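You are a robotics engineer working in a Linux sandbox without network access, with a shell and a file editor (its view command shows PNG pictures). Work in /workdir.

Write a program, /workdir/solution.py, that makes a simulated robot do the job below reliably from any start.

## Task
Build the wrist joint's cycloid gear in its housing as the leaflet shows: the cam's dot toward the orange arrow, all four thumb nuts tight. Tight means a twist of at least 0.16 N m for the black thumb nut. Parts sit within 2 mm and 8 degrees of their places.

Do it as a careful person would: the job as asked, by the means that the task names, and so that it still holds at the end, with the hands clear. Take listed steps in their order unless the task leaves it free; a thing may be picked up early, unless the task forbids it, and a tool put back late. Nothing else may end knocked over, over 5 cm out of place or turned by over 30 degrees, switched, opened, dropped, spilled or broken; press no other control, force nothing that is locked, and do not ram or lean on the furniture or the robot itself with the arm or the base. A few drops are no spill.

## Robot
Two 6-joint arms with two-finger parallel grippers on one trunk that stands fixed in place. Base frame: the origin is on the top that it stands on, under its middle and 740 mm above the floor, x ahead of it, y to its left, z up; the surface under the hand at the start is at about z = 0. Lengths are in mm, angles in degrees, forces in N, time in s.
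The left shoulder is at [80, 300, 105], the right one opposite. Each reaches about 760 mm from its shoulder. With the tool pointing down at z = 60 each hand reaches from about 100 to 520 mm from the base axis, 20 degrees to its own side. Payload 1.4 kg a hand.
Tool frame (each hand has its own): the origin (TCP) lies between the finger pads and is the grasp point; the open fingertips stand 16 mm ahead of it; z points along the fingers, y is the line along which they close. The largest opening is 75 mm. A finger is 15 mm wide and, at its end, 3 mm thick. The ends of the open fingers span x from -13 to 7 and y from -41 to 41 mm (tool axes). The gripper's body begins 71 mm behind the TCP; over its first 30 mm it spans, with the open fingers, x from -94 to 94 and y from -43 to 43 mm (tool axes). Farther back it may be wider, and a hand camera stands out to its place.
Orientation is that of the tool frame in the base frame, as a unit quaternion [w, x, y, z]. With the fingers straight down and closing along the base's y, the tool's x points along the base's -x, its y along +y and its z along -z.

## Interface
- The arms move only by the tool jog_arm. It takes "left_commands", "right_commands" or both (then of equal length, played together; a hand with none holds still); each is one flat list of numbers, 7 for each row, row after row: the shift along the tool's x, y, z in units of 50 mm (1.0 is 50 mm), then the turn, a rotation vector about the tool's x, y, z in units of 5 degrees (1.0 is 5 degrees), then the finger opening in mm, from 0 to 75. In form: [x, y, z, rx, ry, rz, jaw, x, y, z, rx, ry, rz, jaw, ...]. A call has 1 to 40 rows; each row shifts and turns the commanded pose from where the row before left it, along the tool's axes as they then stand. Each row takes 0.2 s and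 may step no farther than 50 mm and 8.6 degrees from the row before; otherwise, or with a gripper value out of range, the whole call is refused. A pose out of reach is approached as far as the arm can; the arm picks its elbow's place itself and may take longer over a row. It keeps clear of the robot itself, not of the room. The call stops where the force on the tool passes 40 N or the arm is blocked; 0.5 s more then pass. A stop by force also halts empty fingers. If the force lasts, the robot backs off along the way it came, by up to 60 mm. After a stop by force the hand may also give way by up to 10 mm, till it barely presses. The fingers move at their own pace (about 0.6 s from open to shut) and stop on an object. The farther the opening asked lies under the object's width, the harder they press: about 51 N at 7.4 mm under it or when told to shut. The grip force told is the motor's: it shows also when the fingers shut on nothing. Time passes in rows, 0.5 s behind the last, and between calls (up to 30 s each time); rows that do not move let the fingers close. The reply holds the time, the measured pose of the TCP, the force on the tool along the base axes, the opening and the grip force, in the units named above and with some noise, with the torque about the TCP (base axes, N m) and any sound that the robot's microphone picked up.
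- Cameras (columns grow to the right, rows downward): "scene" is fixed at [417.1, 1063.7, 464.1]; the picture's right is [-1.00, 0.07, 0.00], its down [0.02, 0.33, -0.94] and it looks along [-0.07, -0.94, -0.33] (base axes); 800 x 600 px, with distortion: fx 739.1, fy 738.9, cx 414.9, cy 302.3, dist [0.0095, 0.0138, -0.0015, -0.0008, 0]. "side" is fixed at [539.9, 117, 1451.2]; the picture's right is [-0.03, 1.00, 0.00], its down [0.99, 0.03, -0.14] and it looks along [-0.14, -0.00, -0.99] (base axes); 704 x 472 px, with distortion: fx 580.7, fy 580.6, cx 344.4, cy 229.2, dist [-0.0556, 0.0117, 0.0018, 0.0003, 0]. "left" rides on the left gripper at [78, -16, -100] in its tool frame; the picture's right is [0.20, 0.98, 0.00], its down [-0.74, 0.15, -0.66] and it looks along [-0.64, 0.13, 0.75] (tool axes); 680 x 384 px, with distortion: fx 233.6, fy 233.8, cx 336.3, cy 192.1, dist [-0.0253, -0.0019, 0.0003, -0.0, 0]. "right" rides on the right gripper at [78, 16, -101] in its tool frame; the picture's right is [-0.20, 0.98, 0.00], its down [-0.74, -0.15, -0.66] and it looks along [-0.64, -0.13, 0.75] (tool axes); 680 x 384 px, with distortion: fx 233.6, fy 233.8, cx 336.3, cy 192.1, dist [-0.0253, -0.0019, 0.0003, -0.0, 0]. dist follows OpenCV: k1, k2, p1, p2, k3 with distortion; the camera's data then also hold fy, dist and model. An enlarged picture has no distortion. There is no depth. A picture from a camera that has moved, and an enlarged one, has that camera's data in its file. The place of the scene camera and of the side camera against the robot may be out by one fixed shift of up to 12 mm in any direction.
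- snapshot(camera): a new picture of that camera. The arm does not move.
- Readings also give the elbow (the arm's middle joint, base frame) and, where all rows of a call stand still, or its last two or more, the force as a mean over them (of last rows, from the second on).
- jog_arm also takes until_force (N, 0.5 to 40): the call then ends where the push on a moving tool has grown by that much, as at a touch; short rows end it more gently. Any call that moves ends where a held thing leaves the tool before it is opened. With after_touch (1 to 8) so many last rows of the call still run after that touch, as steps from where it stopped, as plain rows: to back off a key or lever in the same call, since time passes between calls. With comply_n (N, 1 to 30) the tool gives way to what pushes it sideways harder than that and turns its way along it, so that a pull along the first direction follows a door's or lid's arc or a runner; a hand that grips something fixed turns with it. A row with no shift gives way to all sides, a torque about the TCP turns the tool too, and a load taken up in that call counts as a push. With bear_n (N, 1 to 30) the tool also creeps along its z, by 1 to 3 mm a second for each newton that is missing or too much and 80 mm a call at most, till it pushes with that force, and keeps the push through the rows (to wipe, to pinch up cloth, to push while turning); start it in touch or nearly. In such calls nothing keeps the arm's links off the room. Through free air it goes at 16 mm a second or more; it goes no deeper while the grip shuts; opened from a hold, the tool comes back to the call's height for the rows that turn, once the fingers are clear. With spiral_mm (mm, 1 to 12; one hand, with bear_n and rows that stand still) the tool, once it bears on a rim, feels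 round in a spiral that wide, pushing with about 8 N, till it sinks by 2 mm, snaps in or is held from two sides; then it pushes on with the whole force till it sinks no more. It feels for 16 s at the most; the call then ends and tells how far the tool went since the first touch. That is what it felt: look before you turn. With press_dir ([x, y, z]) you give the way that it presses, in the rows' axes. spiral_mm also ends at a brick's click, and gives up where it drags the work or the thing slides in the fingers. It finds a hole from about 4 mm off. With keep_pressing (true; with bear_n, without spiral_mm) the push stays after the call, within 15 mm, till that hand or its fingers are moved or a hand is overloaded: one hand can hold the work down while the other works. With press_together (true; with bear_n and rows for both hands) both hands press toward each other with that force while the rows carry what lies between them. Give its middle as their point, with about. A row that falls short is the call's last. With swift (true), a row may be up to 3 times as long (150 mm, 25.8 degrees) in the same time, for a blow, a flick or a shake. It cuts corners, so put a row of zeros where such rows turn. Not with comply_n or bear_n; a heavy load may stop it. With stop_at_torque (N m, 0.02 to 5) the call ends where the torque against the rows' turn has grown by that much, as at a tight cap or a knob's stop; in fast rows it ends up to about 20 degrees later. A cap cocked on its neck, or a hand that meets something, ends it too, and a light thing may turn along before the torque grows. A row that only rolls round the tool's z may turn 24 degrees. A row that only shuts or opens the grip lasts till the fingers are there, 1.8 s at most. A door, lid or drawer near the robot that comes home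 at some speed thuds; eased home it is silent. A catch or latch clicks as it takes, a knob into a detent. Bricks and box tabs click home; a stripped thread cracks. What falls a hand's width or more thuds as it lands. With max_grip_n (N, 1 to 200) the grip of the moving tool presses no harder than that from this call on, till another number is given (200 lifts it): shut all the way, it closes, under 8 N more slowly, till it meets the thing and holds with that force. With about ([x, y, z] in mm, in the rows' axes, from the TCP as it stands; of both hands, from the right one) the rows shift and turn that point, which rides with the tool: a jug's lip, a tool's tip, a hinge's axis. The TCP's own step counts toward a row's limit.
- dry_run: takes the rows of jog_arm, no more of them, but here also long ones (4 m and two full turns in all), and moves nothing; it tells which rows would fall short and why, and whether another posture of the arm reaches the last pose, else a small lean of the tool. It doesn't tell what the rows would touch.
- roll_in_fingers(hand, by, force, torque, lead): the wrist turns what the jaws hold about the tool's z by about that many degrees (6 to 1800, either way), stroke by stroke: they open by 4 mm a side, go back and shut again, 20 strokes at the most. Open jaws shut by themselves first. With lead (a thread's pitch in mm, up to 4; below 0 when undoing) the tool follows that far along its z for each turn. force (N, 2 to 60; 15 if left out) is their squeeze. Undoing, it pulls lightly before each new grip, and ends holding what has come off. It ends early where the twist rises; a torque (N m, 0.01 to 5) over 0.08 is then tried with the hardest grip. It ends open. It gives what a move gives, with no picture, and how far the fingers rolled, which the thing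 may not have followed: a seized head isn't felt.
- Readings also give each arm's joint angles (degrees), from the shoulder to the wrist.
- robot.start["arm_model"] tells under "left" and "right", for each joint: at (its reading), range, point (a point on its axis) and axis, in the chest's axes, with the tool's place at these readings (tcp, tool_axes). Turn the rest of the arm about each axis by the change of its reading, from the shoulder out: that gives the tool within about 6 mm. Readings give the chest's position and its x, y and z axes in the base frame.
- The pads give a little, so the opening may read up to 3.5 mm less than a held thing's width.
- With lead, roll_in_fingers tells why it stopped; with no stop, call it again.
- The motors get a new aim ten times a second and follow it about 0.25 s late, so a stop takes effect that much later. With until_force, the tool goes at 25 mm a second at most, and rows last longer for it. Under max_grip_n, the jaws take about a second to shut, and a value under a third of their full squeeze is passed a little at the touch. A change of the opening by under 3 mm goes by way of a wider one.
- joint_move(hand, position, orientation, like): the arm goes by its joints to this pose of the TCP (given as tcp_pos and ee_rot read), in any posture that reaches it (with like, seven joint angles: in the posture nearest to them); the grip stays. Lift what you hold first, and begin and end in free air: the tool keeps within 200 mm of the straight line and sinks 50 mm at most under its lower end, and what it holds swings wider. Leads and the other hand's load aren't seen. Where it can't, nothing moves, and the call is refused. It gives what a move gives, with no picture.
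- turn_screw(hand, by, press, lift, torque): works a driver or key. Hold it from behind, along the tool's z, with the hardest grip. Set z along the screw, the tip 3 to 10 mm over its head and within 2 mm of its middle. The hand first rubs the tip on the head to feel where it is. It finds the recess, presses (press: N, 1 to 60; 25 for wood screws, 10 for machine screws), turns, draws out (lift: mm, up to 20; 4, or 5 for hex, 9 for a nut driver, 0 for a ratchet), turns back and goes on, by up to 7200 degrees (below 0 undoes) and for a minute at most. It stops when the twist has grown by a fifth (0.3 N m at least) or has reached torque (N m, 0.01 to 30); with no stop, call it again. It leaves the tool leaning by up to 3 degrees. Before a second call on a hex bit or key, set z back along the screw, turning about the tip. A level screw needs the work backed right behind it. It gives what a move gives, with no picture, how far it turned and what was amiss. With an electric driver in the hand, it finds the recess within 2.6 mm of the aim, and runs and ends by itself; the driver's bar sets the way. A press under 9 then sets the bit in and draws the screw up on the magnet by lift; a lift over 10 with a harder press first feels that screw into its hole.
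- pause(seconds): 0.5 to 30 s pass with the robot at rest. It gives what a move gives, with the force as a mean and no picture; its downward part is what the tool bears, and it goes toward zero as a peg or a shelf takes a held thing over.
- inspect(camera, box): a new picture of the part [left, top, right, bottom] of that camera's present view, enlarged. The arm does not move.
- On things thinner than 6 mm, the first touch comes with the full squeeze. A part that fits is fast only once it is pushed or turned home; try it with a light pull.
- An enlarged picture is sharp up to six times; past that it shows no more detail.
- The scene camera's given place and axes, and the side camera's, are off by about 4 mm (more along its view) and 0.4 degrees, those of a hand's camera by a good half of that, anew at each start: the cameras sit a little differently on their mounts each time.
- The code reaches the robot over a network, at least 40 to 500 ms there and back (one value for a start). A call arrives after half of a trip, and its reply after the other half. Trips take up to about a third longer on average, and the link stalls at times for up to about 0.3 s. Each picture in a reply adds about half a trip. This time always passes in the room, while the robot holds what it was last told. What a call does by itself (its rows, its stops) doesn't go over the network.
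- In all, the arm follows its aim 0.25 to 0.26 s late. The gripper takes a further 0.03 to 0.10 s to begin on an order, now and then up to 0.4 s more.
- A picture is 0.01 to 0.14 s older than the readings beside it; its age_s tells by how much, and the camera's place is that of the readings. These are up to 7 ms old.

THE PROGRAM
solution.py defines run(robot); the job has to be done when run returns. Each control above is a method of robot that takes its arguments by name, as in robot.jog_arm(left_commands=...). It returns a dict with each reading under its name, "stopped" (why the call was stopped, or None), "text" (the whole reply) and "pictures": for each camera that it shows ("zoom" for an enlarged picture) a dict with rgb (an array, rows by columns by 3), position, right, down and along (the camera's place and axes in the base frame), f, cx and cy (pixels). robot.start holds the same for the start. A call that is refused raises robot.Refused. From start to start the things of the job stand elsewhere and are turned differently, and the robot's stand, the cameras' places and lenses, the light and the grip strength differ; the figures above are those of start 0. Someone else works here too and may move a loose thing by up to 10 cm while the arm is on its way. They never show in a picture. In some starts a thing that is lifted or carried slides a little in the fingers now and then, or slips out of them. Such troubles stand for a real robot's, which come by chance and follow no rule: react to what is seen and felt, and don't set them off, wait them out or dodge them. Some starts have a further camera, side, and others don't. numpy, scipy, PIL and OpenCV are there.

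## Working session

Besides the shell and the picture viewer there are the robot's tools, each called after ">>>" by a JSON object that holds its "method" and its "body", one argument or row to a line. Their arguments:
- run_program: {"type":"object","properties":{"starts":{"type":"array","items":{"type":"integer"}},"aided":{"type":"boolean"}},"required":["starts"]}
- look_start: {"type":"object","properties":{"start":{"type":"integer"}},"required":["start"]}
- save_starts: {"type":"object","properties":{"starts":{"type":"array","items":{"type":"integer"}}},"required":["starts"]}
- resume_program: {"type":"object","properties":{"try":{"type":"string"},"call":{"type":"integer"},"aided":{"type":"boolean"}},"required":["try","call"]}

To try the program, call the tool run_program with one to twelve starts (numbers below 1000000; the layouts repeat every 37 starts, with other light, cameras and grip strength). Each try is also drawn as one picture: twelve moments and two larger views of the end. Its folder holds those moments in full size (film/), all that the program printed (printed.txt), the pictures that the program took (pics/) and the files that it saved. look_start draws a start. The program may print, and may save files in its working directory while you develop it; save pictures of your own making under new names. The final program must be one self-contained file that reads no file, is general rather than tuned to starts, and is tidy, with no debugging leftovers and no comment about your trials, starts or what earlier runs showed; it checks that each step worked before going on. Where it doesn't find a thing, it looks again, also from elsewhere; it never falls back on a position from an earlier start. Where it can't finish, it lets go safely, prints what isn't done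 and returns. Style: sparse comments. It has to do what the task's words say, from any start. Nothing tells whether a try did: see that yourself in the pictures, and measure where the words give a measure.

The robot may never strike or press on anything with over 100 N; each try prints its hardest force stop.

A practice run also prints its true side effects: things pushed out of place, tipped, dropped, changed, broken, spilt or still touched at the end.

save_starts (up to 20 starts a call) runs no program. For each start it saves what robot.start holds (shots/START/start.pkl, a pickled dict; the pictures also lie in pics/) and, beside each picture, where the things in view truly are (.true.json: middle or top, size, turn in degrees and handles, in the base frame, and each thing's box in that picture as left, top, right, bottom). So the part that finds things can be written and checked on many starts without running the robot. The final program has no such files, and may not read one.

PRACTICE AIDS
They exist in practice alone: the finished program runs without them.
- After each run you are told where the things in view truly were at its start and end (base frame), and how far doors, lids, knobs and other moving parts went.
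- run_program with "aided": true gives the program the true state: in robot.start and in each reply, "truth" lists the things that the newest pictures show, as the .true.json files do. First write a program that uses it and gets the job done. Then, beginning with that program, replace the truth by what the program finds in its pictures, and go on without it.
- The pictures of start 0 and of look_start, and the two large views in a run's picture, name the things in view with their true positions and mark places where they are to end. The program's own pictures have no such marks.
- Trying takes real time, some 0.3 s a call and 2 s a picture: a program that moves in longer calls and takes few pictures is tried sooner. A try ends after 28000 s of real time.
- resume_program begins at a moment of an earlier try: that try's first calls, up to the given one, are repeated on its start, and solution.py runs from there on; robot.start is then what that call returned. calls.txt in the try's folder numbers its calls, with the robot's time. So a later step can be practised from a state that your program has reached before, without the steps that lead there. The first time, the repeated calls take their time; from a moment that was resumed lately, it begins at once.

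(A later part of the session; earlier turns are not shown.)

```bash
cd /workdir && cat mod/45_arm.py
```

```text
# ---------------------------------------------------------------- one arm

class Arm:
    """Joint angles are those of the motors; poses are true ones, by way of the calibration."""

    # Doubts about the joints' zeros, the foot's place and the camera's seat.
    DOUBT = np.r_[np.array([3, 2, 3, 4, 4, 3]) * DEG, 12, 12, 12, [0.3 * DEG] * 3, 2.3, 2.3, 3.5]

    def __init__(self, robot, name):
        self.robot, self.name, self.side = robot, name, 1 if name == "left" else -1
        self.foot = np.array([60.0, 300.0 * self.side, 0.0])
        self.read(robot.start)
        self.lens = Picture(robot.start["pictures"][name])
        self.told_mount = inv(self.told) @ self.lens.told
        self.aim, self.jaw = self.told, 75.0
        self.error = np.zeros(15)
        self.sightings, self.fingertips = [], None
        self.certainty = np.eye(15)
        self.load = self.hold = self.first_hold = None
        self.rest = np.array([-10 * self.side, -20, 65, 85, 0, 0]) * DEG

    def read(self, reply):
        w, x, y, z = reply[self.name + "_ee_rot"]
        self.told = shift(*reply[self.name + "_tcp_pos"])
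        self.told[:3, :3] = Rotation.from_quat([x, y, z, w]).as_matrix()
        angles = np.array(reply[self.name + "_joint angles"], float) * DEG
        rough = (angles[[0, 1, 3, 4, 5, 6]] - [0, 0, 0, 0, np.pi / 2, 0]) * np.where([1, 0, 0, 0, 1, 1], -self.side, 1)
        exact = solve(self.told, self.foot)
        self.q = exact if abs(exact - rough).max() < 0.5 * DEG else rough
        self.width = float(reply[self.name + "_grip_width"])
        self.force = np.array(reply[self.name + "_force"], float)
        self.torque = np.array(reply[self.name + "_torque"], float)
        self.reply = reply  #dev

    def frames(self, q, error=None):
        error = self.error if error is None else error
        return frames(q + error[:6], self.foot + error[6:9])

    def tool(self, q=None):
        return self.frames(self.q if q is None else q)[..., 6, :, :]

    def mount(self, error=None):
        return self.told_mount @ motion((self.error if error is None else error)[9:])

    def camera(self, q=None, error=None):
        return self.frames(self.q if q is None else q, error)[..., 6, :, :] @ self.mount(error)

    def true_foot(self):
        """Where the foot stands, given that the TCP is read about right in front of it."""
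        return self.tool(READY)[:3, 3] - frames(READY, np.zeros(3))[6, :3, 3]

    def true_joints(self, q):
        return solve(self.tool(q), self.true_foot())

    def joints(self, T, spare=0.0):
        """The joint angles for tool poses; NaN where one is out of reach or nearer than spare to a limit."""
        q = solve(T, self.foot + self.error[6:9]) - self.error[:6]
        elbow = np.minimum(q[..., 2], solve(T, self.true_foot())[..., 2])
        with np.errstate(invalid="ignore"):
            fine = ((q > LOWEST + spare) & (q < HIGHEST - spare)).all(-1) & (elbow > 20 * DEG + 3 * spare)
        return np.where(fine[..., None], q, np.nan)

    def strain(self, q):
        """Grows from zero as the elbow nears straight or the wrist nears the foot's axis; there readings mislead."""
        elbow = np.minimum(q[..., 2], np.nan_to_num(self.true_joints(q)[..., 2]))
        wrist = self.frames(q)[..., 4, :2, 3]
        out = np.minimum(norm(wrist - self.true_foot()[:2], axis=-1), norm(wrist - self.foot[:2], axis=-1))
        return np.maximum((56 * DEG - elbow) / (12 * DEG), (110 - out) / 35).clip(0)

    def aimed(self):
        q = solve(self.aim, self.foot)
        return self.q if np.isnan(q).any() else q

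    def held_pose(self):
        return self.tool() @ self.hold

    def cargo(self):
        return (self.load.kind.shape, self.hold) if self.load else None

    def holds(self, kind):
        return -4.5 < self.width - kind.width < 3

    def calibrate(self, housing):
        """Fits the arm's errors to all that its camera has seen of the housing and the fingertips."""
        q = np.array([s[0] for s in self.sightings])
        seen = np.array([s[1] for s in self.sightings])
        whiten = np.array([s[2] for s in self.sightings])

        def misfit(error):
            gaps = inv(housing) @ self.camera(q, error) @ seen
            steps = np.c_[Rotation.from_matrix(gaps[:, :3, :3]).as_rotvec(), gaps[:, :3, 3]]
            rest = [error / self.DOUBT]
            if self.fingertips is not None:
                rest.append(apply(self.mount(error), self.fingertips) / 0.25)
            return np.r_[np.einsum("nij,nj->ni", whiten, steps).ravel(), np.concatenate(rest)]

        for round_ in range(5):
            gaps = misfit(self.error)
            J = np.array([misfit(self.error + step * 1e-4) - gaps for step in np.diag(self.DOUBT)]).T / 1e-4
            weight = np.ones(len(gaps))
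            if round_ > 1:
                weight[:6 * len(q)] = np.repeat(1 / (1 + (gaps[:6 * len(q)].reshape(-1, 6) ** 2).sum(1) / 20), 6)
            self.certainty = J.T @ (J * weight[:, None])
            self.error = self.error - self.DOUBT * np.linalg.solve(self.certainty, J.T @ (weight * gaps))
        self.chi = norm(gaps[:6 * len(q)].reshape(-1, 6), axis=1)  #dev

    def learn(self, fit, housing):
        """Takes in a sighting of the housing from where the arm stands."""
        seen = inv(self.camera()) @ fit.pose
        lever = apply(inv(fit.pose), self.frames(self.q)[4, :3, 3])
        sway = np.r_[np.eye(3), np.cross(lever, np.eye(3)).T] * 0.08 * DEG
        doubt = np.linalg.inv(fit.information + 1e-6 * np.eye(6)) + sway @ sway.T + np.diag([0, 0, 0, 0.1, 0.1, 0.1])
        self.sightings.append((self.q, seen, np.linalg.inv(np.linalg.cholesky(doubt))))
        self.calibrate(housing)

    # ---- pictures

    def picture(self, reply, name):
        picture = Picture(reply["pictures"][name])
        told = picture.told @ inv(self.told_mount)
        q = solve(told, self.foot)
        if abs(q - self.q).max() < 3 * DEG:
            self.told, self.q = told, q
        picture.place = self.camera()
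        picture.hand = (hand_shape(self.width - 1.2 * bool(self.load)), inv(self.mount()))
        picture.jaw = self.width - 1.2 * bool(self.load)  #dev
        return picture

    def snapshot(self):
        return self.picture(self.robot.snapshot(camera=self.name), self.name)

    def zoom(self, points):
        """An enlarged picture that takes in these points."""
        size = np.array([self.lens.width, self.lens.height])
        uv = self.lens.pixels(apply(inv(self.camera()), points)).clip(0, size)
        half = size * np.clip((np.ptp(uv, axis=0) / size).max(), 1 / 6, 1) / 2
        middle = np.clip((uv.min(0) + uv.max(0)) / 2, half, size - half)
        box = np.rint(np.r_[middle - half, middle + half]).astype(int).tolist()
        return self.picture(self.robot.inspect(camera=self.name, box=box), "zoom")

    # ---- moves

    def rows(self, path):
        """The rows that lead the commanded pose through these joint angles, and where they end."""
        poses = np.r_[[self.aim], frames(np.array(path), self.foot)[:, 6]]
        steps = np.array([step_of(T) for T in inv(poses[:-1]) @ poses[1:]])
        rows = np.c_[steps[:, 3:] / 50, steps[:, :3] / DEG / 5, np.full(len(steps), self.jaw)]
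        return rows.ravel().tolist(), poses[-1]

    def play(self, path):
        """Runs through joint angles, a row for each."""
        for first in range(0, len(path), 40):
            rows, end = self.rows(path[first:first + 40])
            _before = (self.aimed(), self.q)  #dev
            try:
                reply = self.robot.jog_arm(**{self.name + "_commands": rows})
            except self.robot.Refused as refusal:
                raise Trouble(f"a move was refused: {refusal}")
            self.read(reply)
            self.aim = end
            odd(reply); rec(what="move", arm=self.name, before=_before, path=np.array(path[first:first + 40]), q=self.q, force=self.force, torque=self.torque, load=self.load and self.load.kind.name, jaw=self.jaw, width=self.width)  #dev
            if reply["stopped"] or "out of reach" in reply["text"]:
                self.aim_anew(reply)
                raise Trouble(f"the {self.name} arm was stopped: {reply['stopped'] or 'out of reach'}")

    def aim_anew(self, reply):
        """After a call was cut short, sets the commanded pose to a known one."""
        self.aim = self.told
        wanted = shift(z=3) @ self.told
        try:
            self.read(self.robot.joint_move(hand=self.name, position=wanted[:3, 3].tolist(),
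                                            orientation=np.roll(Rotation.from_matrix(wanted[:3, :3]).as_quat(), 1).tolist(),
                                            like=list(reply[self.name + "_joint angles"])))
            self.aim = wanted
            odd(self.reply); log("ANEW", (self.aimed() - self.q) / DEG)  #dev
        except self.robot.Refused as refusal:
            print(f"the {self.name} arm stays as it is: {refusal}")

    def paced(self, corners, pace):
        """Joint angles along straight joint moves, at most pace mm a row, with a soft start and end."""
        fine = np.vstack([corners[:1]] + [np.linspace(a, b, 3 + int(abs(b - a).max() / DEG))[1:]
                                          for a, b in zip(corners, corners[1:])])
        T = frames(fine, self.foot)[:, 6]
        turned = Rotation.from_matrix((inv(T[:-1]) @ T[1:])[:, :3, :3]).magnitude()
        cost = np.maximum(norm(np.diff(T[:, :3, 3], axis=0), axis=1), turned / DEG * 5.6) / pace
        # The readings' error may change only slowly, or the true joints fall behind.
        cost = np.fmax(cost, abs(np.diff(self.true_joints(fine) - fine, axis=0)).max(1) / (0.7 * DEG))
        cost = np.maximum(cost, abs(np.diff(fine[:, 2])) / (2 * DEG) * (self.strain(fine)[1:] - 0.7))
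        cost = np.r_[0, np.cumsum(cost + 1e-9)]
        for count in range(1, 999):
            strides = np.minimum(np.minimum(np.arange(count), np.arange(count)[::-1]) * 0.35 + 0.35, 1)
            if strides.sum() >= cost[-1]:
                break
        marks = np.cumsum(strides) / strides.sum() * cost[-1]
        return np.array([np.interp(marks, cost, column) for column in fine.T]).T

    def move(self, corners, pace=45.0):
        self.play(self.paced(np.vstack([self.aimed(), corners]), pace))

    def steer(self, goal, pace=14.0, lead=0.0):
        """Aims the tool straight at a pose."""
        start = self.tool()
        step = step_of(inv(start) @ goal)
        path = self.joints(np.array([start @ motion(step * t) for t in np.linspace(0, 1, 7)[1:]]))
        if np.isnan(path[-1]).any():
            raise Trouble(f"the {self.name} arm cannot reach there")
        self.move(np.clip(path[~np.isnan(path[:, 0])] + lead, LOWEST - DEG, HIGHEST + DEG), pace)
        log("    steer", (goal - start)[:3, 3], "->", (self.tool() - goal)[:3, 3], "lag", (self.aimed() - self.q) / DEG, self.force)  #dev

    def nudge(self, goal, pace=14.0):
        """Steers with the aim as far ahead as the joints now lag."""
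        self.steer(goal, pace, np.clip(self.aimed() - self.q, -2 * DEG, 2 * DEG))

    def settle(self, goal, within=0.5, point=(0, 0, 8)):
        """Nudges the aim till the readings put a point of the tool where the goal has it."""
        wanted = self.joints(goal)
        for _ in range(3):
            miss = apply(goal, point) - apply(self.tool(), point)
            if norm(miss * (1, 1, 0.6)) < within or np.isnan(wanted).any():
                return
            self.move([np.clip(self.aimed() + 0.8 * (wanted - self.q), LOWEST - DEG, HIGHEST + DEG)])
            log("    settle", miss, "->", apply(goal, point) - apply(self.tool(), point))  #dev

    def grip(self, opening):
        self.jaw = float(np.clip(opening, 0, 75))
        self.play([self.aimed()])
```

```bash
cd /workdir && cat mod/40_body.py mod/50_sight.py mod/60_room.py
```

```text
# ---------------------------------------------------------------- the robot's body

LINKS = [(2, (0, 0, 0)), (1, (20, 0, 105)), (1, (0, 0, 264)), (1, (-60, 0, 245)), (0, (0, 0, 74)), (2, (0, 0, 35.3))]
FLANGE_TO_TCP = (44, 0, 131)
LOWEST = np.array([-140, -80, 12, -87, -70, -116]) * DEG
HIGHEST = np.array([140, 115, 170, 87, 70, 116]) * DEG
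READY = np.array([0, -35, 100, 85, 0, 0]) * DEG
# A finger at steps along the tool's z: how far it flares toward -x and how thick it is.
FINGER = [(16, -5.5, 3), (9, -11, 4), (2, -16.5, 5.5), (-9, -25, 7.5), (-20, -35, 11), (-31, -45, 16), (-43, -61, 21),
          (-55, -94, 27)]


def frames(q, base):
    """The poses of the six links and of the tool, stacked on the third axis from the end."""
    T, out = shift(*base), []
    for k, (axis, offset) in enumerate(LINKS):
        T = T @ shift(*offset) @ spin(axis, q[..., k])
        out.append(T)
    return np.stack(out + [T @ shift(*FLANGE_TO_TCP)], -3)


def solve(T, base):
    """The joint angles for tool poses, with the elbow up; NaN where out of reach."""
    wrist = (T @ shift(-44, 0, -166.3))[..., :3, 3] - base
    turn = np.arctan2(wrist[..., 1], wrist[..., 0])
    M = spin(2, -turn) @ T
    swing = np.arcsin(np.clip(-M[..., 1, 2], -1, 1))
    pitch = np.arctan2(M[..., 0, 2], M[..., 2, 2]) % (2 * np.pi)
    roll = yaw_of(spin(0, -swing) @ spin(1, -pitch) @ M)
    out, up = norm(wrist[..., :2], axis=-1) - 20 - 74 * np.sin(pitch), wrist[..., 2] - 105 - 74 * np.cos(pitch)
    upper, fore = 264.0, np.hypot(245, 60)
    cosine = (out ** 2 + up ** 2 - upper ** 2 - fore ** 2) / (2 * upper * fore)
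    bend = np.arccos(np.where(abs(cosine) <= 1, cosine, np.nan))
    shoulder = np.arctan2(out, up) - np.arctan2(fore * np.sin(bend), upper + fore * np.cos(bend))
    elbow = bend + np.arctan2(60, 245)
    return np.stack([turn, shoulder, elbow, pitch - shoulder - elbow, swing, roll], -1)


def body_balls(side, jaw):
    """Balls that fill the arm: rows of link number, centre and radius."""
    balls = [(1, 0, 0, z, 44) for z in (130, 195, 264)] + [(2, -45, 0, 50, 46)]
    balls += [(2, -60, 0, z, 42) for z in (105, 150, 200, 245)]
    balls += [(3, 0, 0, 35, 38), (3, -55, 0, 74, 45), (4, 0, 0, 0, 40), (4, 0, 0, 35, 36)]
    balls += [(6, -44, 0, -105, 36), (6, -80, 0, -102, 20), (6, 86, -18 * side, -109, 19)]
    balls += [(6, x, -side * (x + 40) / 8, -112, 10) for x in (0, 20, 40, 60)]
    balls += [(6, x, y, -80, 18) for x in (-80, -42, -5) for y in (-30, 30)]
    for z, flare, thick in FINGER:
        radius = thick / 2
        for x in np.linspace(flare + radius, 7 - radius, 4):
            balls += [(6, x, way * (jaw / 2 + radius), min(z, 16 - radius), radius) for way in (-1, 1)]
    return np.array(balls, float)


def hand_shape(jaw):
    """What the hand hides from its own camera, in the tool's frame."""
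    shape = Shape()
    shape.blocks.append(box_planes([-96, -jaw / 2 - 40, -92], [13, jaw / 2 + 40, -60]))
    for (z0, x0, t0), (z1, x1, t1) in zip([FINGER[k] for k in (0, 3, 5)], [FINGER[k] for k in (3, 5, 7)]):
        for way in (-1, 1):
            flare, back = unit(np.array([z1 - z0, 0, x0 - x1])), unit(np.array([0, way * (z0 - z1), t1 - t0]))
            shape.blocks.append(np.array([
                [1, 0, 0, -8], [0, 0, 1, -z0 - 1], [0, 0, -1, z1 - 6], [0, -way, 0, jaw / 2 - 0.3],
                [*flare, -flare @ (x0, 0, z0) - 1], [*back, -back @ (0, way * (jaw / 2 + t0), z0) - 1]]))
    return shape


def fingertip_shape():
    """The outlines of the wide open fingertips, in the tool's frame."""
    shape = Shape()
    for way in (-1, 1):
        for a, b in (((6.5, 40.3, 14), (6.5, 44.1, -7)), ((-5.5, 37.8, 14), (-26.4, 38.8, -7)),
                     ((5, 37.5, 13.8), (-3, 37.5, 13.8)), ((6.7, 38.1, 13.8), (6.7, 40.2, 13.8))):
            shape.line(np.multiply(a, (1, way, 1)), np.multiply(b, (1, way, 1)), 1.2)
    return shape


def distance_to(shape, points):
    """How far points in a shape's frame are from its solids; less than the truth near a block's corners."""
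    nearest = np.full(len(points), np.inf)
    for x, y, radius, bottom, top in shape.posts:
        out = np.hypot(points[:, 0] - x, points[:, 1] - y) - radius
        over = np.maximum(bottom - points[:, 2], points[:, 2] - top)
        nearest = np.minimum(nearest, np.hypot(out.clip(0), over.clip(0)) + np.maximum(out, over).clip(None, 0))
    for planes in shape.blocks:
        nearest = np.minimum(nearest, (points @ planes[:, :3].T + planes[:, 3]).max(1))
    return nearest


def leaflet_shape():
    """The leaflet on its stand; the origin is the middle of its lower edge."""
    shape = Shape()
    slope = np.array([0, np.sin(30 * DEG), np.cos(30 * DEG)])
    corners = [np.array([x, 0, 3]) + slope * up for x, up in ((-210, 0), (210, 0), (210, 297), (-210, 297))]
    for k in range(4):
        shape.line(corners[k - 1], corners[k], 8.0)
    shape.blocks.append(np.r_[box_planes([-209, 0, -5], [209, 175, 258]), [[0, -slope[2], slope[1], -1.0]]])
    return shape


def solid(posts=(), boxes=()):
    shape = Shape()
    shape.posts, shape.blocks = list(posts), [box_planes(*box) for box in boxes]
    return shape


FINGERTIPS = fingertip_shape()
LEAFLET = leaflet_shape()
LEAFLET_PLACE = shift(0, 145, -PLATE_HEIGHT)
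WALL = solid(boxes=[([-2000, 362, -100], [2000, 900, 2000])])
POLE = [(solid([(0, 0, 54, 0, 50), (0, 0, 44, 0, 115)]), np.eye(4)),
        (solid([(0, 0, 26, 0, 900)]), shift(-4, 0, 100) @ spin(1, -18.6 * DEG))]
ARM_FOOT = solid([(0, 0, 44, 0, 60), (5, 0, 56, 55, 150)], [([-38, -103, -5], [38, 103, 4])])
HOUSING_FOOT = solid(boxes=[([-58, -58, -56], [58, 58, -49]), ([-77, -12, -56], [77, 12, -45])])
HOUSING_BULK = solid(boxes=[([-64, -64, -56], [64, 64, 30])], posts=[(*stud, 4, 30, 52) for stud in STUDS])


# ---------------------------------------------------------------- colours

def chroma(picture):
    """Per pixel: log of red over green, log of green over blue, log of green."""
    if "chroma" not in picture.cache:
        red, green, blue = cv2.split(np.log(cv2.GaussianBlur(picture.rgb.astype("f"), (0, 0), 0.8) + 8))
        picture.cache["chroma"] = np.dstack([red - green, green - blue, green])
    return picture.cache["chroma"]


def pixel_grid(picture, step):
    return np.mgrid[step // 2:picture.height:step, step // 2:picture.width:step].transpose(1, 2, 0)[..., ::-1]


def table_tone(picture):
    """The chroma of the blue table top, which tells this camera's colour cast."""
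    uv = pixel_grid(picture, 6).reshape(-1, 2)
    spots = picture.on_level(uv, 0)
    values = chroma(picture)[uv[:, 1], uv[:, 0]]
    values = values[(norm(spots[:, :2] - (300, 0), axis=1) < 450) & (values[:, 2] > 4.1)]
    usual = np.array([-0.15, -0.17])
    values = values[norm(values[:, :2] - usual, axis=1) < 0.18]
    if len(values) < 60:
        return np.r_[usual, 4.8]
    seeds = values[::len(values) // 60, :2]
    near = norm(values[:, :2] - seeds[:, None], axis=2) < 0.03
    return np.median(values[near[(near.sum(1) * np.exp(-12 * seeds.sum(1))).argmax()]], axis=0)


def colours(picture, tone):
    warm, yellow, light = cv2.split((chroma(picture) - tone).astype("f"))
    grey = (abs(warm - 0.13) < 0.13) & (abs(yellow - 0.13) < 0.15)
    return {"table": (abs(warm) < 0.06) & (abs(yellow) < 0.07) & (light > -0.7),
            "gold": (yellow > 0.33) & (yellow > 1.4 * warm) & (warm > 0.14),
            "orange": (warm > 0.36) & (yellow > 0.5 * warm) & (yellow < 1.35 * warm),
            "red": (warm > 0.27) & (yellow < 0.55 * warm),
            "blue": (warm < -0.08) & (yellow < -0.09),
            "black": grey & (light < -0.55),
            "white": grey & (warm > 0.1) & (light > 0.05)}


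def patches(mask, least=4):
    """The connected patches of a mask: their centres, their areas and a rim of pixels round each."""
    count, labels, stats, centres = cv2.connectedComponentsWithStats(mask.astype("u1"))
    for k in range(1, count):
        left, top, width, height, area = stats[k]
        if area >= least:
            window = np.s_[max(top - 7, 0):top + height + 7, max(left - 7, 0):left + width + 7]
            away = cv2.distanceTransform((labels[window] != k).astype("u1"), cv2.DIST_L2, 3)
            rim = np.zeros(mask.shape, bool)
            rim[window] = (away > 3) & (away < 7)
            yield centres[k], area, rim


def housing_guesses(picture):
    """Poses of the housing that put its arrow on an orange patch, the likeliest first."""
    masks = colours(picture, table_tone(picture))
    found = []
    for centre, area, rim in patches(masks["orange"], 3):
        spot = picture.on_level([centre], PLATE_HEIGHT)[0]
        ray = apply(inv(picture.place), spot)
        size = area * ray[2] ** 3 / picture.f ** 2 / (picture.place[2, 3] - PLATE_HEIGHT)
        if 8 < size < 200 and norm(spot[:2]) < 750 and masks["white"][rim].mean() > 0.25:
            poses = [upright(*spot, yaw) @ shift(-51.5) for yaw in np.arange(0, 360, 4) * DEG]
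            found += scan(picture, HOUSING, poses, 12, size=70)[:2]
    return sorted(found, key=lambda item: -item[0])


# ---------------------------------------------------------------- what stands where

class Room:
    def __init__(self, arms):
        self.arms = arms
        self.housing = None
        self.leaflet = None
        self.things = []

    def loose(self, kind=None):
        held = [arm.load for arm in self.arms]
        return [t for t in self.things if t.seat is None and t not in held and kind in (None, t.kind)]

    def built(self, kind=None):
        return [t for t in self.things if t.seat is not None and kind in (None, t.kind)]

    def balls(self, arm, q, jaw, load=None):
        """The centres and radii of an arm's balls, with those of a (shape, hold) in its fingers."""
        balls = body_balls(arm.side, jaw)
        if load:
            points = apply(load[1], load[0].samples[::5, :3])
            balls = np.r_[balls, np.c_[np.full(len(points), 6), points, np.ones(len(points))]]
        links = arm.frames(q)[:, :, :3]
        centres = np.empty((len(q), len(balls), 3))
        for link in range(1, 7):
            own = balls[:, 0] == link
            centres[:, own] = balls[own, 1:4] @ links[:, link, :, :3].swapaxes(1, 2) + links[:, link, None, :, 3]
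        return centres, balls[:, 4], balls[:, 0]

    def arm_bulk(self, arm, links=range(7)):
        centres, radii, link = self.balls(arm, arm.q[None], arm.width)
        return solid([(x, y, r, z - r, z + r) for (x, y, z), r, k in zip(centres[0], radii, link)
                      if r > 9 and k in links])

    def fixtures(self):
        """The solids that stay put, each with its pose and the berth to give it."""
        found = [(shape, pose, 10) for shape, pose in POLE]
        found += [(ARM_FOOT, shift(*arm.true_foot()[:2]), 4) for arm in self.arms]
        if self.housing is not None:
            found += [(WALL, self.housing, 5), (HOUSING_FOOT, self.housing, 0)]
            unseen = [self.housing @ LEAFLET_PLACE @ shift(x, -10) for x in (-70, 70)]
            found += [(LEAFLET, pose, 5) for pose in (unseen if self.leaflet is None else [self.leaflet])]
        return found

    def screens(self, arm, but=None, near=None):
        """What may hide a thing from an arm's camera, besides its own hand; near a point, only what stands there."""
        found = [(shape, pose) for shape, pose, _ in self.fixtures()]
        if near is None:
            found += [(self.arm_bulk(other, range(3 if other is arm else 7)), np.eye(4)) for other in self.arms]
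        found += [(t.kind.shape, t.pose) for t in self.things if t is not but and t is not arm.load
                  and (near is None or norm(t.middle() - near) < 150 + t.kind.radius)]
        if arm.load and arm.load is not but:
            found.append((arm.load.kind.shape, arm.held_pose()))
        return found + [(HOUSING, self.housing)] * (self.housing is not None and but is not HOUSING)

    def clearance(self, arm, q, jaw, load=None, enough=60.0):
        """How far the arm keeps from everything, for each row of joint angles; the other arm is at rest."""
        centres, radii, link = self.balls(arm, np.atleast_2d(q), jaw, load)
        gaps = np.minimum(centres[..., 2] - radii, enough)
        solids = [(shape, pose, berth, None) for shape, pose, berth in self.fixtures()]
        solids += [(t.kind.shape, t.pose, 0, t.kind.radius + t.kind.height) for t in self.things if t is not arm.load]
        if self.housing is not None:
            solids.append((HOUSING, self.housing, 0, 105))
        for shape, pose, berth, bound in solids:
            if bound:
                near = norm(centres - pose[:3, 3], axis=-1) - radii - bound < gaps.min(1, keepdims=True)
            else:
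                near = np.broadcast_to(radii > 3 if shape is WALL else link > 1, gaps.shape)
            rows, columns = np.nonzero(near)
            if len(rows):
                away = distance_to(shape, apply(inv(pose), centres[near])) - radii[columns] - berth
                gaps[near] = np.minimum(gaps[near], away)
        big = radii > 7
        other = self.arms[arm is self.arms[0]]
        there, sizes, _ = self.balls(other, other.rest[None], 75)
        for mine, theirs, size, berth in ((big, there[:, sizes > 7], sizes[sizes > 7], 20),
                                          (big & (link == 6), centres[:, link < 3], radii[link < 3], 0)):
            apart = norm(centres[:, mine, None] - theirs[:, None], axis=-1) - radii[mine, None] - size - berth
            gaps[:, mine] = np.minimum(gaps[:, mine], apart.min(-1))
        return gaps.min(1)

    def route(self, arm, goal, berth, rng):
        """Corners of a short way in joint space that keeps a berth, less only near its ends."""
        load, jaw = arm.cargo(), max(arm.jaw, arm.width)
        ends = np.array([arm.aimed(), goal])
        end_gaps = self.clearance(arm, ends, jaw, load)
        end_tools = arm.tool(ends)
        weights = np.array([1, 1, 0.8, 0.7, 0.6, 0.5])

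        def free(q):
            away = norm(arm.tool(q)[:, None, :3, 3] - end_tools[:, :3, 3], axis=-1)
            needed = np.minimum(berth, (end_gaps - 1 - 0.15 * end_gaps.clip(0) + 0.08 * away).min(1))
            return self.clearance(arm, q, jaw, load, enough=berth + 1) >= needed

        def passable(a, b):
            return free(np.linspace(a, b, 3 + int(norm((b - a) * weights) / DEG / 1.2))).all()

        if passable(*ends):
            return ends[1:]
        raised = np.vstack([arm.joints(shift(z=rise) @ end_tools @ spin(1, -lean * DEG))
                            for rise, lean in ((30, 0), (60, 0), (60, 12), (110, 15), (170, 30))])
        nodes = np.r_[ends, raised[~np.isnan(raised[:, 0])]]
        checked = {}
        for spread in (0.1, 0.25, 0.5):
            blend = rng.random((40, 1))
            extra = ends[0] + blend * (ends[1] - ends[0])
            extra[:, 1:4] += rng.random((40, 1)) * (READY[1:4] - extra[:, 1:4])
            extra = np.clip(extra + rng.normal(0, spread, extra.shape), LOWEST, HIGHEST)
            extra = extra[(arm.strain(extra) < 0.5) & (extra[:, 1:4].sum(1) < 3.6)]
            nodes = np.r_[nodes, extra[free(extra)]]
            lengths = norm((nodes[:, None] - nodes) * weights, axis=-1) + 0.05
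            for _ in range(60):
                for edge, good in checked.items():
                    if not good:
                        lengths[edge] = lengths[edge[::-1]] = np.inf
                before = dijkstra(lengths, indices=1, return_predecessors=True)[1]
                if before[0] < 0:
                    break
                way = [0]
                while way[-1] != 1:
                    way.append(before[way[-1]])
                for edge in zip(way, way[1:]):
                    if edge not in checked:
                        checked[edge] = passable(*nodes[list(edge)])
                    if not checked[edge]:
                        break
                else:
                    return nodes[way[1:]]
        raise Trouble(f"no free way for the {arm.name} arm")
```

```bash
cd /workdir && cat mod/70_eyes.py
```

```text
# ---------------------------------------------------------------- getting about and looking

def cage(pose, radius, height):
    """Points round an upright cylinder."""
    return apply(pose, np.c_[np.tile(ring_of(8, radius), (2, 1)), np.repeat([0, height], 8)])


def tilted(pose, angle):
    return [pose @ spin(0, a * angle) @ spin(1, b * angle) for a in (0, -1, 1) for b in (0, -1, 1)]


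def merit(fit):
    return fit.quality * fit.count / (fit.count + 15)


def best_fit(picture, shape, guesses, spread, reach, others=(), expected=None):
    fits = [refine([picture], shape, pose, spread, reach, others, expected) for _, pose in guesses]
    return max(fits, key=merit, default=Fit(np.eye(4)))


def fit_resting(picture, kind, spot, tilt, span, others):
    """The best fit of a part that rests on the table at this tilt, up to span from the spot."""
    lying = 0 < tilt < np.pi
    turns = np.arange(0, 360 / kind.folds, 90 if lying else min(12, 130 / kind.radius)) if kind.folds else [0]
    poses = [kind.resting(spot, tilt, heading * DEG, turn * DEG)
             for heading in (range(0, 360, 15) if lying else [0]) for turn in turns]
    fits = [Fit(np.eye(4))]
    for _, pose in scan(picture, kind.shape, poses, span, others, size=50 + kind.radius * 1.5, keep=2)[:6 if lying else 4]:
        ray = kind.middle(pose) - picture.place[:3, 3]
        pose = shift(*-ray * kind.lowest(pose) / ray[2]) @ pose
        vertical = np.outer(pose[2, :3], pose[2, :3])
        doubt = block_diag(0.006 ** 2 * np.eye(3) + 0.02 * (vertical + np.outer(UP, UP)), 64 * np.eye(3) - 60 * vertical)
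        fits.append(refine([picture], kind.shape, pose, doubt, 1 + kind.radius / 25, others))
    fit = max(fits, key=merit)
    axis = fit.pose[:3, 2]
    level = kind.resting((0, 0), tilt, np.arctan2(axis[1], axis[0]) if lying else 0.0)
    level = level @ spin(2, yaw_of(inv(level) @ fit.pose))
    fit.pose = shift(*kind.middle(fit.pose) - kind.middle(level)) @ level
    return fit


def climb(picture, shape, guesses, span, others):
    """Improves guesses by trying ever smaller turns of them and steps along the line of sight."""
    for step in (1.0, 1.0, 0.6, 0.35):
        better = []
        for _, pose in guesses:
            toward = unit(pose[:3, 3] - picture.place[:3, 3])
            poses = [pose] + [shift(*toward * way * 9 * step) @ pose for way in (-1, 1)]
            poses += [pose @ spin(axis, way * 3 * DEG * step) for axis in range(3) for way in (-1, 1)]
            better.append(scan(picture, shape, poses, span * step, others, size=110 / step ** 0.6)[:1])
        guesses = sum(better, [])
    return guesses


class Scout:
    """Moves the arms through free air, calibrates them and keeps the map of the room."""

    def __init__(self, robot):
        self.arms = [Arm(robot, name) for name in ("left", "right")]
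        self.room = Room(self.arms)
        self.rng = np.random.default_rng(0)
        self.cells = np.c_[np.mgrid[-200:850:25, -850:851:25].reshape(2, -1).T, np.zeros(42 * 69)]
        self.looks = np.zeros(len(self.cells))
        self.bare = np.zeros(len(self.cells), bool)
        self.dismissed = []

    def go(self, arm, q, berth=22.0):
        for other in self.arms:
            if other is not arm and abs(other.aimed() - other.rest).max() > DEG:
                other.move(self.room.route(other, other.rest, 25.0, self.rng))
        arm.move(self.room.route(arm, q, berth, self.rng))

    def viewpoints(self, arm, count, berth, lowest=100.0):
        """Random postures in free air with the camera looking down."""
        low, high = np.array([[-125, -45, 60, 35, -30, -110], [125, 60, 135, 84, 30, 110]]) * DEG
        q = self.rng.uniform(low, high, (count, 6))
        tools, cameras = arm.tool(q), arm.camera(q)
        fine = (tools[:, 2, 3] > lowest) & (tools[:, 2, 3] < 300) & (cameras[:, 2, 2] < -0.4) & (tools[:, 0, 3] > -30)
        fine[fine] = arm.strain(q[fine]) == 0
        return q[fine], lambda some: self.room.clearance(arm, some, 75, enough=berth + 1) >= berth

    def in_view(self, arm, q, points, jaw=75):
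        """For each posture, which points the camera has in its picture and clear of the hand."""
        back = inv(arm.tool(q))
        local = points @ back[:, :3, :3].swapaxes(1, 2) + back[:, None, :3, 3]
        seen = apply(inv(arm.mount()), local)
        shown = arm.lens.inside(arm.lens.pixels(seen), 12) & (seen[..., 2] > 50)
        shown[shown] = ~hand_shape(jaw).hides(local[shown], arm.mount()[:3, 3])
        return shown

    def vantage(self, arm, tool, points, screens, share):
        """The nearest posture, with the tool turned as given, from which that share of the points shows."""
        steps = np.array([(0, 0, z) for z in (0, 35, 80)]
                         + [(*step, z) for far in (25, 50, 90) for step in ring_of(8, far) for z in (0, 35, 80)])
        steps = steps[np.argsort(norm(steps, axis=1))]
        best = (-np.inf, arm.joints(tool))
        for step, q in zip(steps, arm.joints(shift(*steps.T) @ tool, 2 * DEG)):
            score = share - 0.002 * norm(step)
            if score <= best[0]:
                break
            if np.isnan(q).any() or (step.any() and self.room.clearance(arm, q, arm.jaw, arm.cargo())[0] < 7):
                continue
            shown, eye = self.in_view(arm, q[None], points, arm.jaw)[0], arm.camera(q)[:3, 3]
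            for shape, pose in screens + ([(arm.load.kind.shape, arm.tool(q) @ arm.hold)] if arm.load else []):
                shown &= ~shape.hides(apply(inv(pose), points), apply(inv(pose), eye))
            score -= max(share - shown.mean(), 0) + 0.1 * max(arm.strain(q) - arm.strain(best[1]), 0)
            best = max(best, (score, q), key=lambda option: option[0])
        return best[1]

    # ---- the housing

    def fit_housing(self, arm, guess, span):
        """Finds the housing in an enlarged picture, up to span from the guess."""
        picture = arm.zoom(cage(guess @ shift(z=-12), 85 + 0.6 * span, 62))
        toward = unit(guess[:3, 3] - picture.place[:3, 3])
        others = POLE + [(t.kind.shape, t.pose) for t in self.room.built()]
        poses = [guess]
        if span > 20:
            poses = [shift(*toward * far) @ pose @ spin(2, yaw * DEG)
                     for far in (0, -14, 14, -28, 28) for pose in tilted(guess, 5 * DEG) for yaw in (0, -5, 5)]
        guesses = climb(picture, HOUSING, scan(picture, HOUSING, poses, span, others)[:4], 8, others)
        fit = best_fit(picture, HOUSING, guesses, [0.1, 0.1, 0.1, 30, 30, 30], 3, others)
        log("housing", arm.name, fit.quality, fit.count, step_of(inv(guess) @ fit.pose) / [DEG, DEG, DEG, 1, 1, 1], show("housing", picture, (HOUSING, fit.pose, others)))  #dev
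        return fit if fit.quality > 0.55 and fit.count > 200 else None

    def find_housing(self):
        for inward, lean in ((20, 0), (40, 0), (5, 0), (30, 15), (55, 10)):
            for arm in self.arms:
                self.go(arm, READY + np.array([-inward * arm.side, 0, 0, -lean, 0, 0]) * DEG)
                for _, guess in housing_guesses(arm.snapshot())[:2]:
                    fit = self.fit_housing(arm, guess, 35)
                    if fit and norm(apply(fit.pose, [51.5, 0, 0]) - apply(guess, [51.5, 0, 0])) < 75:
                        self.room.housing = upright(*fit.pose[:2, 3], PLATE_HEIGHT, yaw_of(fit.pose))
                        self.take_in(arm, fit)
                        return arm
        raise Trouble("the housing was not found")

    def take_in(self, arm, fit):
        """Learns from a sighting, then moves the room's frame so that the arms' feet are where they belong."""
        arm.learn(fit, self.room.housing)
        known = [a for a in self.arms if a.sightings]
        for _ in range(3):
            rows, gaps = [], []
            for a in known:
                x, y, _ = a.true_foot()
                rows += [[1, 0, -y], [0, 1, x], [0, 0, 300]]
                gaps += [x - a.foot[0], y - a.foot[1], 300 * a.error[0]]
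            x, y, yaw = -np.linalg.lstsq(np.array(rows), np.array(gaps), rcond=None)[0]
            self.room.housing = upright(x, y, 0, yaw) @ self.room.housing
            for a in known:
                a.error[6:9] = apply(upright(x, y, 0, yaw), a.foot + a.error[6:9]) - a.foot
                a.error[0] += yaw
                a.calibrate(self.room.housing)

    def find_fingertips(self, arm):
        tool = arm.tool()
        picture = arm.zoom(apply(tool, [(x, y, z) for x, z in ((16, 20), (-30, -12)) for y in (-52, 52)]))
        picture.hand = None
        guesses = scan(picture, FINGERTIPS, [tool @ shift(z=z) for z in (0, -3, 3)], 8, size=300)
        fit = best_fit(picture, FINGERTIPS, guesses, [0.006, 0.006, 0.006, 2.5, 2.5, 2.5], 1.2, expected=tool)
        log("tips", arm.name, fit.quality, (inv(tool) @ fit.pose)[:3, 3], show("tips", picture, (FINGERTIPS, fit.pose)))  #dev
        if fit.quality > 0.75:
            arm.fingertips = (inv(picture.place) @ fit.pose)[:3, 3]

    def telling_view(self, arm):
        """The posture from which a look at the housing tells most about the arm's errors."""
        housing = self.room.housing
        q, clear = self.viewpoints(arm, 12000, 35.0 if len(arm.sightings) > 2 else 50.0, 125.0)
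        eyes = arm.camera(q)[:, :3, 3] - housing[:3, 3]
        q = q[(norm(eyes, axis=1) < 430) & (unit(eyes)[:, 2] > 0.45)]
        q = q[self.in_view(arm, q, cage(housing, 72, 25)).mean(1) > 0.85][:250]
        q = q[clear(q)] if len(q) else q
        if len(q) == 0:
            raise Trouble(f"the {arm.name} camera has no view of the housing")
        seen = inv(arm.camera(q)) @ housing
        J = []
        for step in np.diag(arm.DOUBT):
            gaps = inv(housing) @ arm.camera(q, arm.error + 0.01 * step) @ seen
            J.append(np.c_[Rotation.from_matrix(gaps[:, :3, :3]).as_rotvec() / (0.2 * DEG), gaps[:, :3, 3] / 0.7] * 100)
        J = np.stack(J, -1)
        gain = np.linalg.slogdet(arm.certainty + J.swapaxes(1, 2) @ J)[1] * bool(arm.sightings)
        return q[(gain - 0.5 * norm(q - arm.q, axis=1) + self.rng.normal(0, 0.1, len(q))).argmax()]

    def calibrate(self, arm):
        """Gives the wide pictures taken on the way, each with the joint angles it was taken at."""
        views = []
        for _ in range(14):
            if len(arm.sightings) >= 6:
                log("calib", arm.name, arm.error[:6] / DEG, arm.error[6:9], arm.error[9:12] / DEG, arm.error[12:], "chi", arm.chi)  #dev
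                return views
            try:
                self.go(arm, self.telling_view(arm), 35.0)
            except Trouble:
                continue
            if arm.fingertips is None:
                self.find_fingertips(arm)
            span = (60, 35, 25, 16)[len(arm.sightings)] if len(arm.sightings) < 4 else 10
            fit = self.fit_housing(arm, self.room.housing, span)
            if fit:
                self.take_in(arm, fit)
                views.append((arm, arm.q, arm.snapshot()))
        raise Trouble(f"the {arm.name} arm could not be calibrated")

    def find_leaflet(self, views):
        pictures = []
        for arm, q, picture in views:
            picture.place = arm.camera(q)
            pictures.append(picture)
        others = [(HOUSING_BULK, self.room.housing), *POLE]
        usual = self.room.housing @ LEAFLET_PLACE

        def match(pose):
            total = 0.0
            for picture in pictures:
                _, uv, normals = outline(picture, LEAFLET, pose, others)
                bins = np.rint(np.arctan2(normals[:, 1], normals[:, 0]) / np.pi * 12).astype(int) % 12
                u, v = np.rint(uv / 2 - 0.25).astype(int).T
                total += sum(picture.edge_maps(0.5)[b][y, x] - 0.15 for b, x, y in zip(bins, u, v))
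            return total

        pose = usual
        for steps in ([shift(0, y) for y in range(-36, 37, 4)], [shift(x) for x in range(-100, 101, 4)]) * 2:
            pose = max((pose @ step for step in steps), key=match)
        fit = refine(pictures, LEAFLET, pose, [0.01, 0.01, 0.02, 10, 10, 5], 5, others)
        log("leaflet", fit.quality, fit.count, step_of(inv(usual) @ fit.pose) / [DEG, DEG, DEG, 1, 1, 1], show("leaf", pictures[-1], (LEAFLET, fit.pose, others)))  #dev
        if fit.quality > 0.4:
            self.room.leaflet = fit.pose

    def set_up(self):
        for arm in self.arms:
            arm.move([READY + [-10 * DEG * arm.side, 0, 0, 0, 0, 0], arm.rest])
        first = self.find_housing()
        self.find_leaflet(self.calibrate(first) + self.calibrate(self.arms[first is self.arms[0]]))

    # ---- loose parts

    def identify(self, arm, kinds, spot, span, but=None, fallen=True):
        """Looks closely at a spot of the table; gives the kind and pose of the part that is there."""
        radius, height = max(kind.radius for kind in kinds), max(kind.height for kind in kinds)
        picture = arm.zoom(cage(shift(*spot[:2]), radius + span + 3, height))
        others = self.room.screens(arm, but)
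        best = (0.68, None, None)
        for tilt, kind in sorted(((tilt, kind) for kind in kinds for tilt in (0, *kind.lies)), key=lambda pair: pair[0]):
            if tilt and (best[0] > 0.93 or not fallen):
                break
            fit = fit_resting(picture, kind, spot, tilt * DEG, span, others)
            log("  ident", kind.name, tilt, fit.quality, fit.count, fit.pose[:3, 3], yaw_of(fit.pose) / DEG, show(kind.name + "_%d" % tilt, picture, (kind.shape, fit.pose, others)))  #dev
            whole = len(kind.shape.edges(apply(inv(fit.pose), picture.place[:3, 3]))[0])
            if fit.quality - 0.04 * bool(tilt) > best[0] and fit.count > 0.45 * whole:
                best = (fit.quality, kind, fit.pose)
        return best[1:]

    def notice(self, arm):
        """Takes a wide picture and brings the map up to date with it."""
        picture, room = arm.snapshot(), self.room
        tone = table_tone(picture)
        masks = colours(picture, tone)
        big = [(shape, pose) for shape, pose in room.screens(arm, HOUSING) if not any(shape is k.shape for k in KINDS)]
        big.append((HOUSING_BULK, room.housing))
        grid = pixel_grid(picture, 4)
        spots = picture.on_level(grid.reshape(-1, 2), 6)
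        eye = picture.place[:3, 3]
        free = (norm(spots - eye, axis=1) < min(620, 3.2 * eye[2])) & (spots[:, 0] > -220)
        free[free] = unhidden(picture, spots[free], big + [(arm.load.kind.shape, arm.held_pose())] if arm.load else big)
        free = cv2.erode(free.reshape(grid.shape[:2]).astype("u1"), np.ones((3, 3), "u1"))
        free = cv2.resize(free, (picture.width, picture.height), interpolation=cv2.INTER_NEAREST) > 0

        def share(mask, points):
            uv = np.rint(picture.project(points)).astype(int)
            shown = picture.inside(uv, 0) & (apply(inv(picture.place), points)[..., 2] > 20)
            return shown & mask[uv[..., 1].clip(0, picture.height - 1), uv[..., 0].clip(0, picture.width - 1)]

        around = self.cells[:, None] + np.c_[ring_of(4, 9), [0, 16, 0, 16]]
        self.looks += share(free, around).all(1)
        self.bare |= share(free & masks["table"], around).all(1)
        for thing in room.loose():
            kind = thing.kind
            points = np.vstack([cage(thing.pose, kind.radius * part, kind.height * 0.9) for part in (0.3, 0.6, 0.85)])
            if thing.on_table() and share(free & masks["table"], points).mean() > 0.85:
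                self.lose(thing)
        for colour in ("gold", "orange", "blue", "red", "black", "white"):
            kinds = [kind for kind in KINDS if kind.colour == colour]
            for centre, area, rim in patches(masks[colour] & free):
                kind = kinds[0]
                spot = picture.on_level([centre], min(kind.height / 2, 9))[0]
                ray = apply(inv(picture.place), spot)
                size = area * ray[2] ** 3 / norm(ray) / picture.f ** 2 / (np.pi * kind.radius ** 2)
                known = any(norm((t.middle() - spot)[:2]) < t.kind.radius * 0.9 + 7 for t in room.loose())
                tried = sum(c == colour and norm(s - spot) < 20 for c, s in self.dismissed)
                if known or tried > 1 or not 0.07 < size < 3.5 or (masks["table"] & rim).sum() < 0.4 * (free & rim).sum():
                    continue
                kind, pose = self.identify(arm, kinds, spot, 8 + kind.radius * 0.6,
                                           fallen=any(kind in self.missing() for kind in kinds))
                log("blob", colour, spot, size, kind and kind.name)  #dev
                if kind:
                    self.enter(kind, pose)
                else:
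                    self.dismissed.append((colour, spot))

    def enter(self, kind, pose):
        """Puts a part on the map, in the stead of any that was thought to be there."""
        room = self.room
        for thing in room.loose():
            if norm((thing.middle() - kind.middle(pose))[:2]) < max(kind.radius, thing.kind.radius) * 0.65 + 4:
                room.things.remove(thing)
        room.things.append(Thing(kind, shift(z=-kind.lowest(pose)) @ pose))

    def lose(self, thing):
        """Takes a part off the map, and with it what was known of the table round it."""
        log("LOST", thing.kind.name, thing.pose[:3, 3])  #dev
        self.room.things.remove(thing)
        away = norm((self.cells - thing.middle())[:, :2], axis=1)
        self.looks[away < 260] = self.looks[away < 260].clip(None, 0)
        self.looks[away < 130] = -1
        self.bare[away < 260] = False
        self.dismissed = [(colour, spot) for colour, spot in self.dismissed if colour != thing.kind.colour]

    def missing(self):
        return [kind for kind in KINDS if sum(t.kind is kind for t in self.room.things) < len(kind.seats)]

    def survey(self, done, views=24):
        """Looks over the table from new places till done() holds."""
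        room = self.room
        local = apply(inv(room.housing), self.cells)
        reach = np.min([norm(self.cells - arm.foot, axis=1) for arm in self.arms], 0)
        worth = np.exp(-((local[:, 0] / 520) ** 4 + (local[:, 1] / 330) ** 4)) * (reach < 780)
        for shape, pose, _ in room.fixtures() + [(HOUSING_BULK, room.housing, 0)]:
            worth[distance_to(shape, apply(inv(pose), self.cells + UP)) < 0] = 0
        cells = self.cells[worth > 0.01] + 6 * UP
        for _ in range(views):
            if done():
                return
            wanted = (worth * 0.15 ** self.looks)[worth > 0.01]
            options = []
            for arm in self.arms:
                q, clear = self.viewpoints(arm, 900, 30.0)
                eyes = arm.camera(q)[:, :3, 3]
                shown = self.in_view(arm, q, cells) & (norm(cells - eyes[:, None], axis=-1) < 2.6 * eyes[:, 2:].clip(0, 210))
                order = np.argsort(-(shown @ wanted))[:40]
                for k in order[clear(q[order])][:14]:
                    open_ = shown[k].copy()
                    for shape, pose in [(HOUSING_BULK, room.housing)] + [f[:2] for f in room.fixtures()]:
                        open_ &= ~shape.hides(apply(inv(pose), cells), apply(inv(pose), eyes[k]))
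                    options.append((wanted[open_].sum() / (4 + norm(q[k] - arm.q)), arm, q[k]))
            _, arm, q = max(options, key=lambda option: option[0])
            try:
                self.go(arm, q)
            except Trouble:
                continue
            self.notice(arm)
            log("survey", arm.name, q / DEG, [k.name for k in self.missing()])  #dev
```

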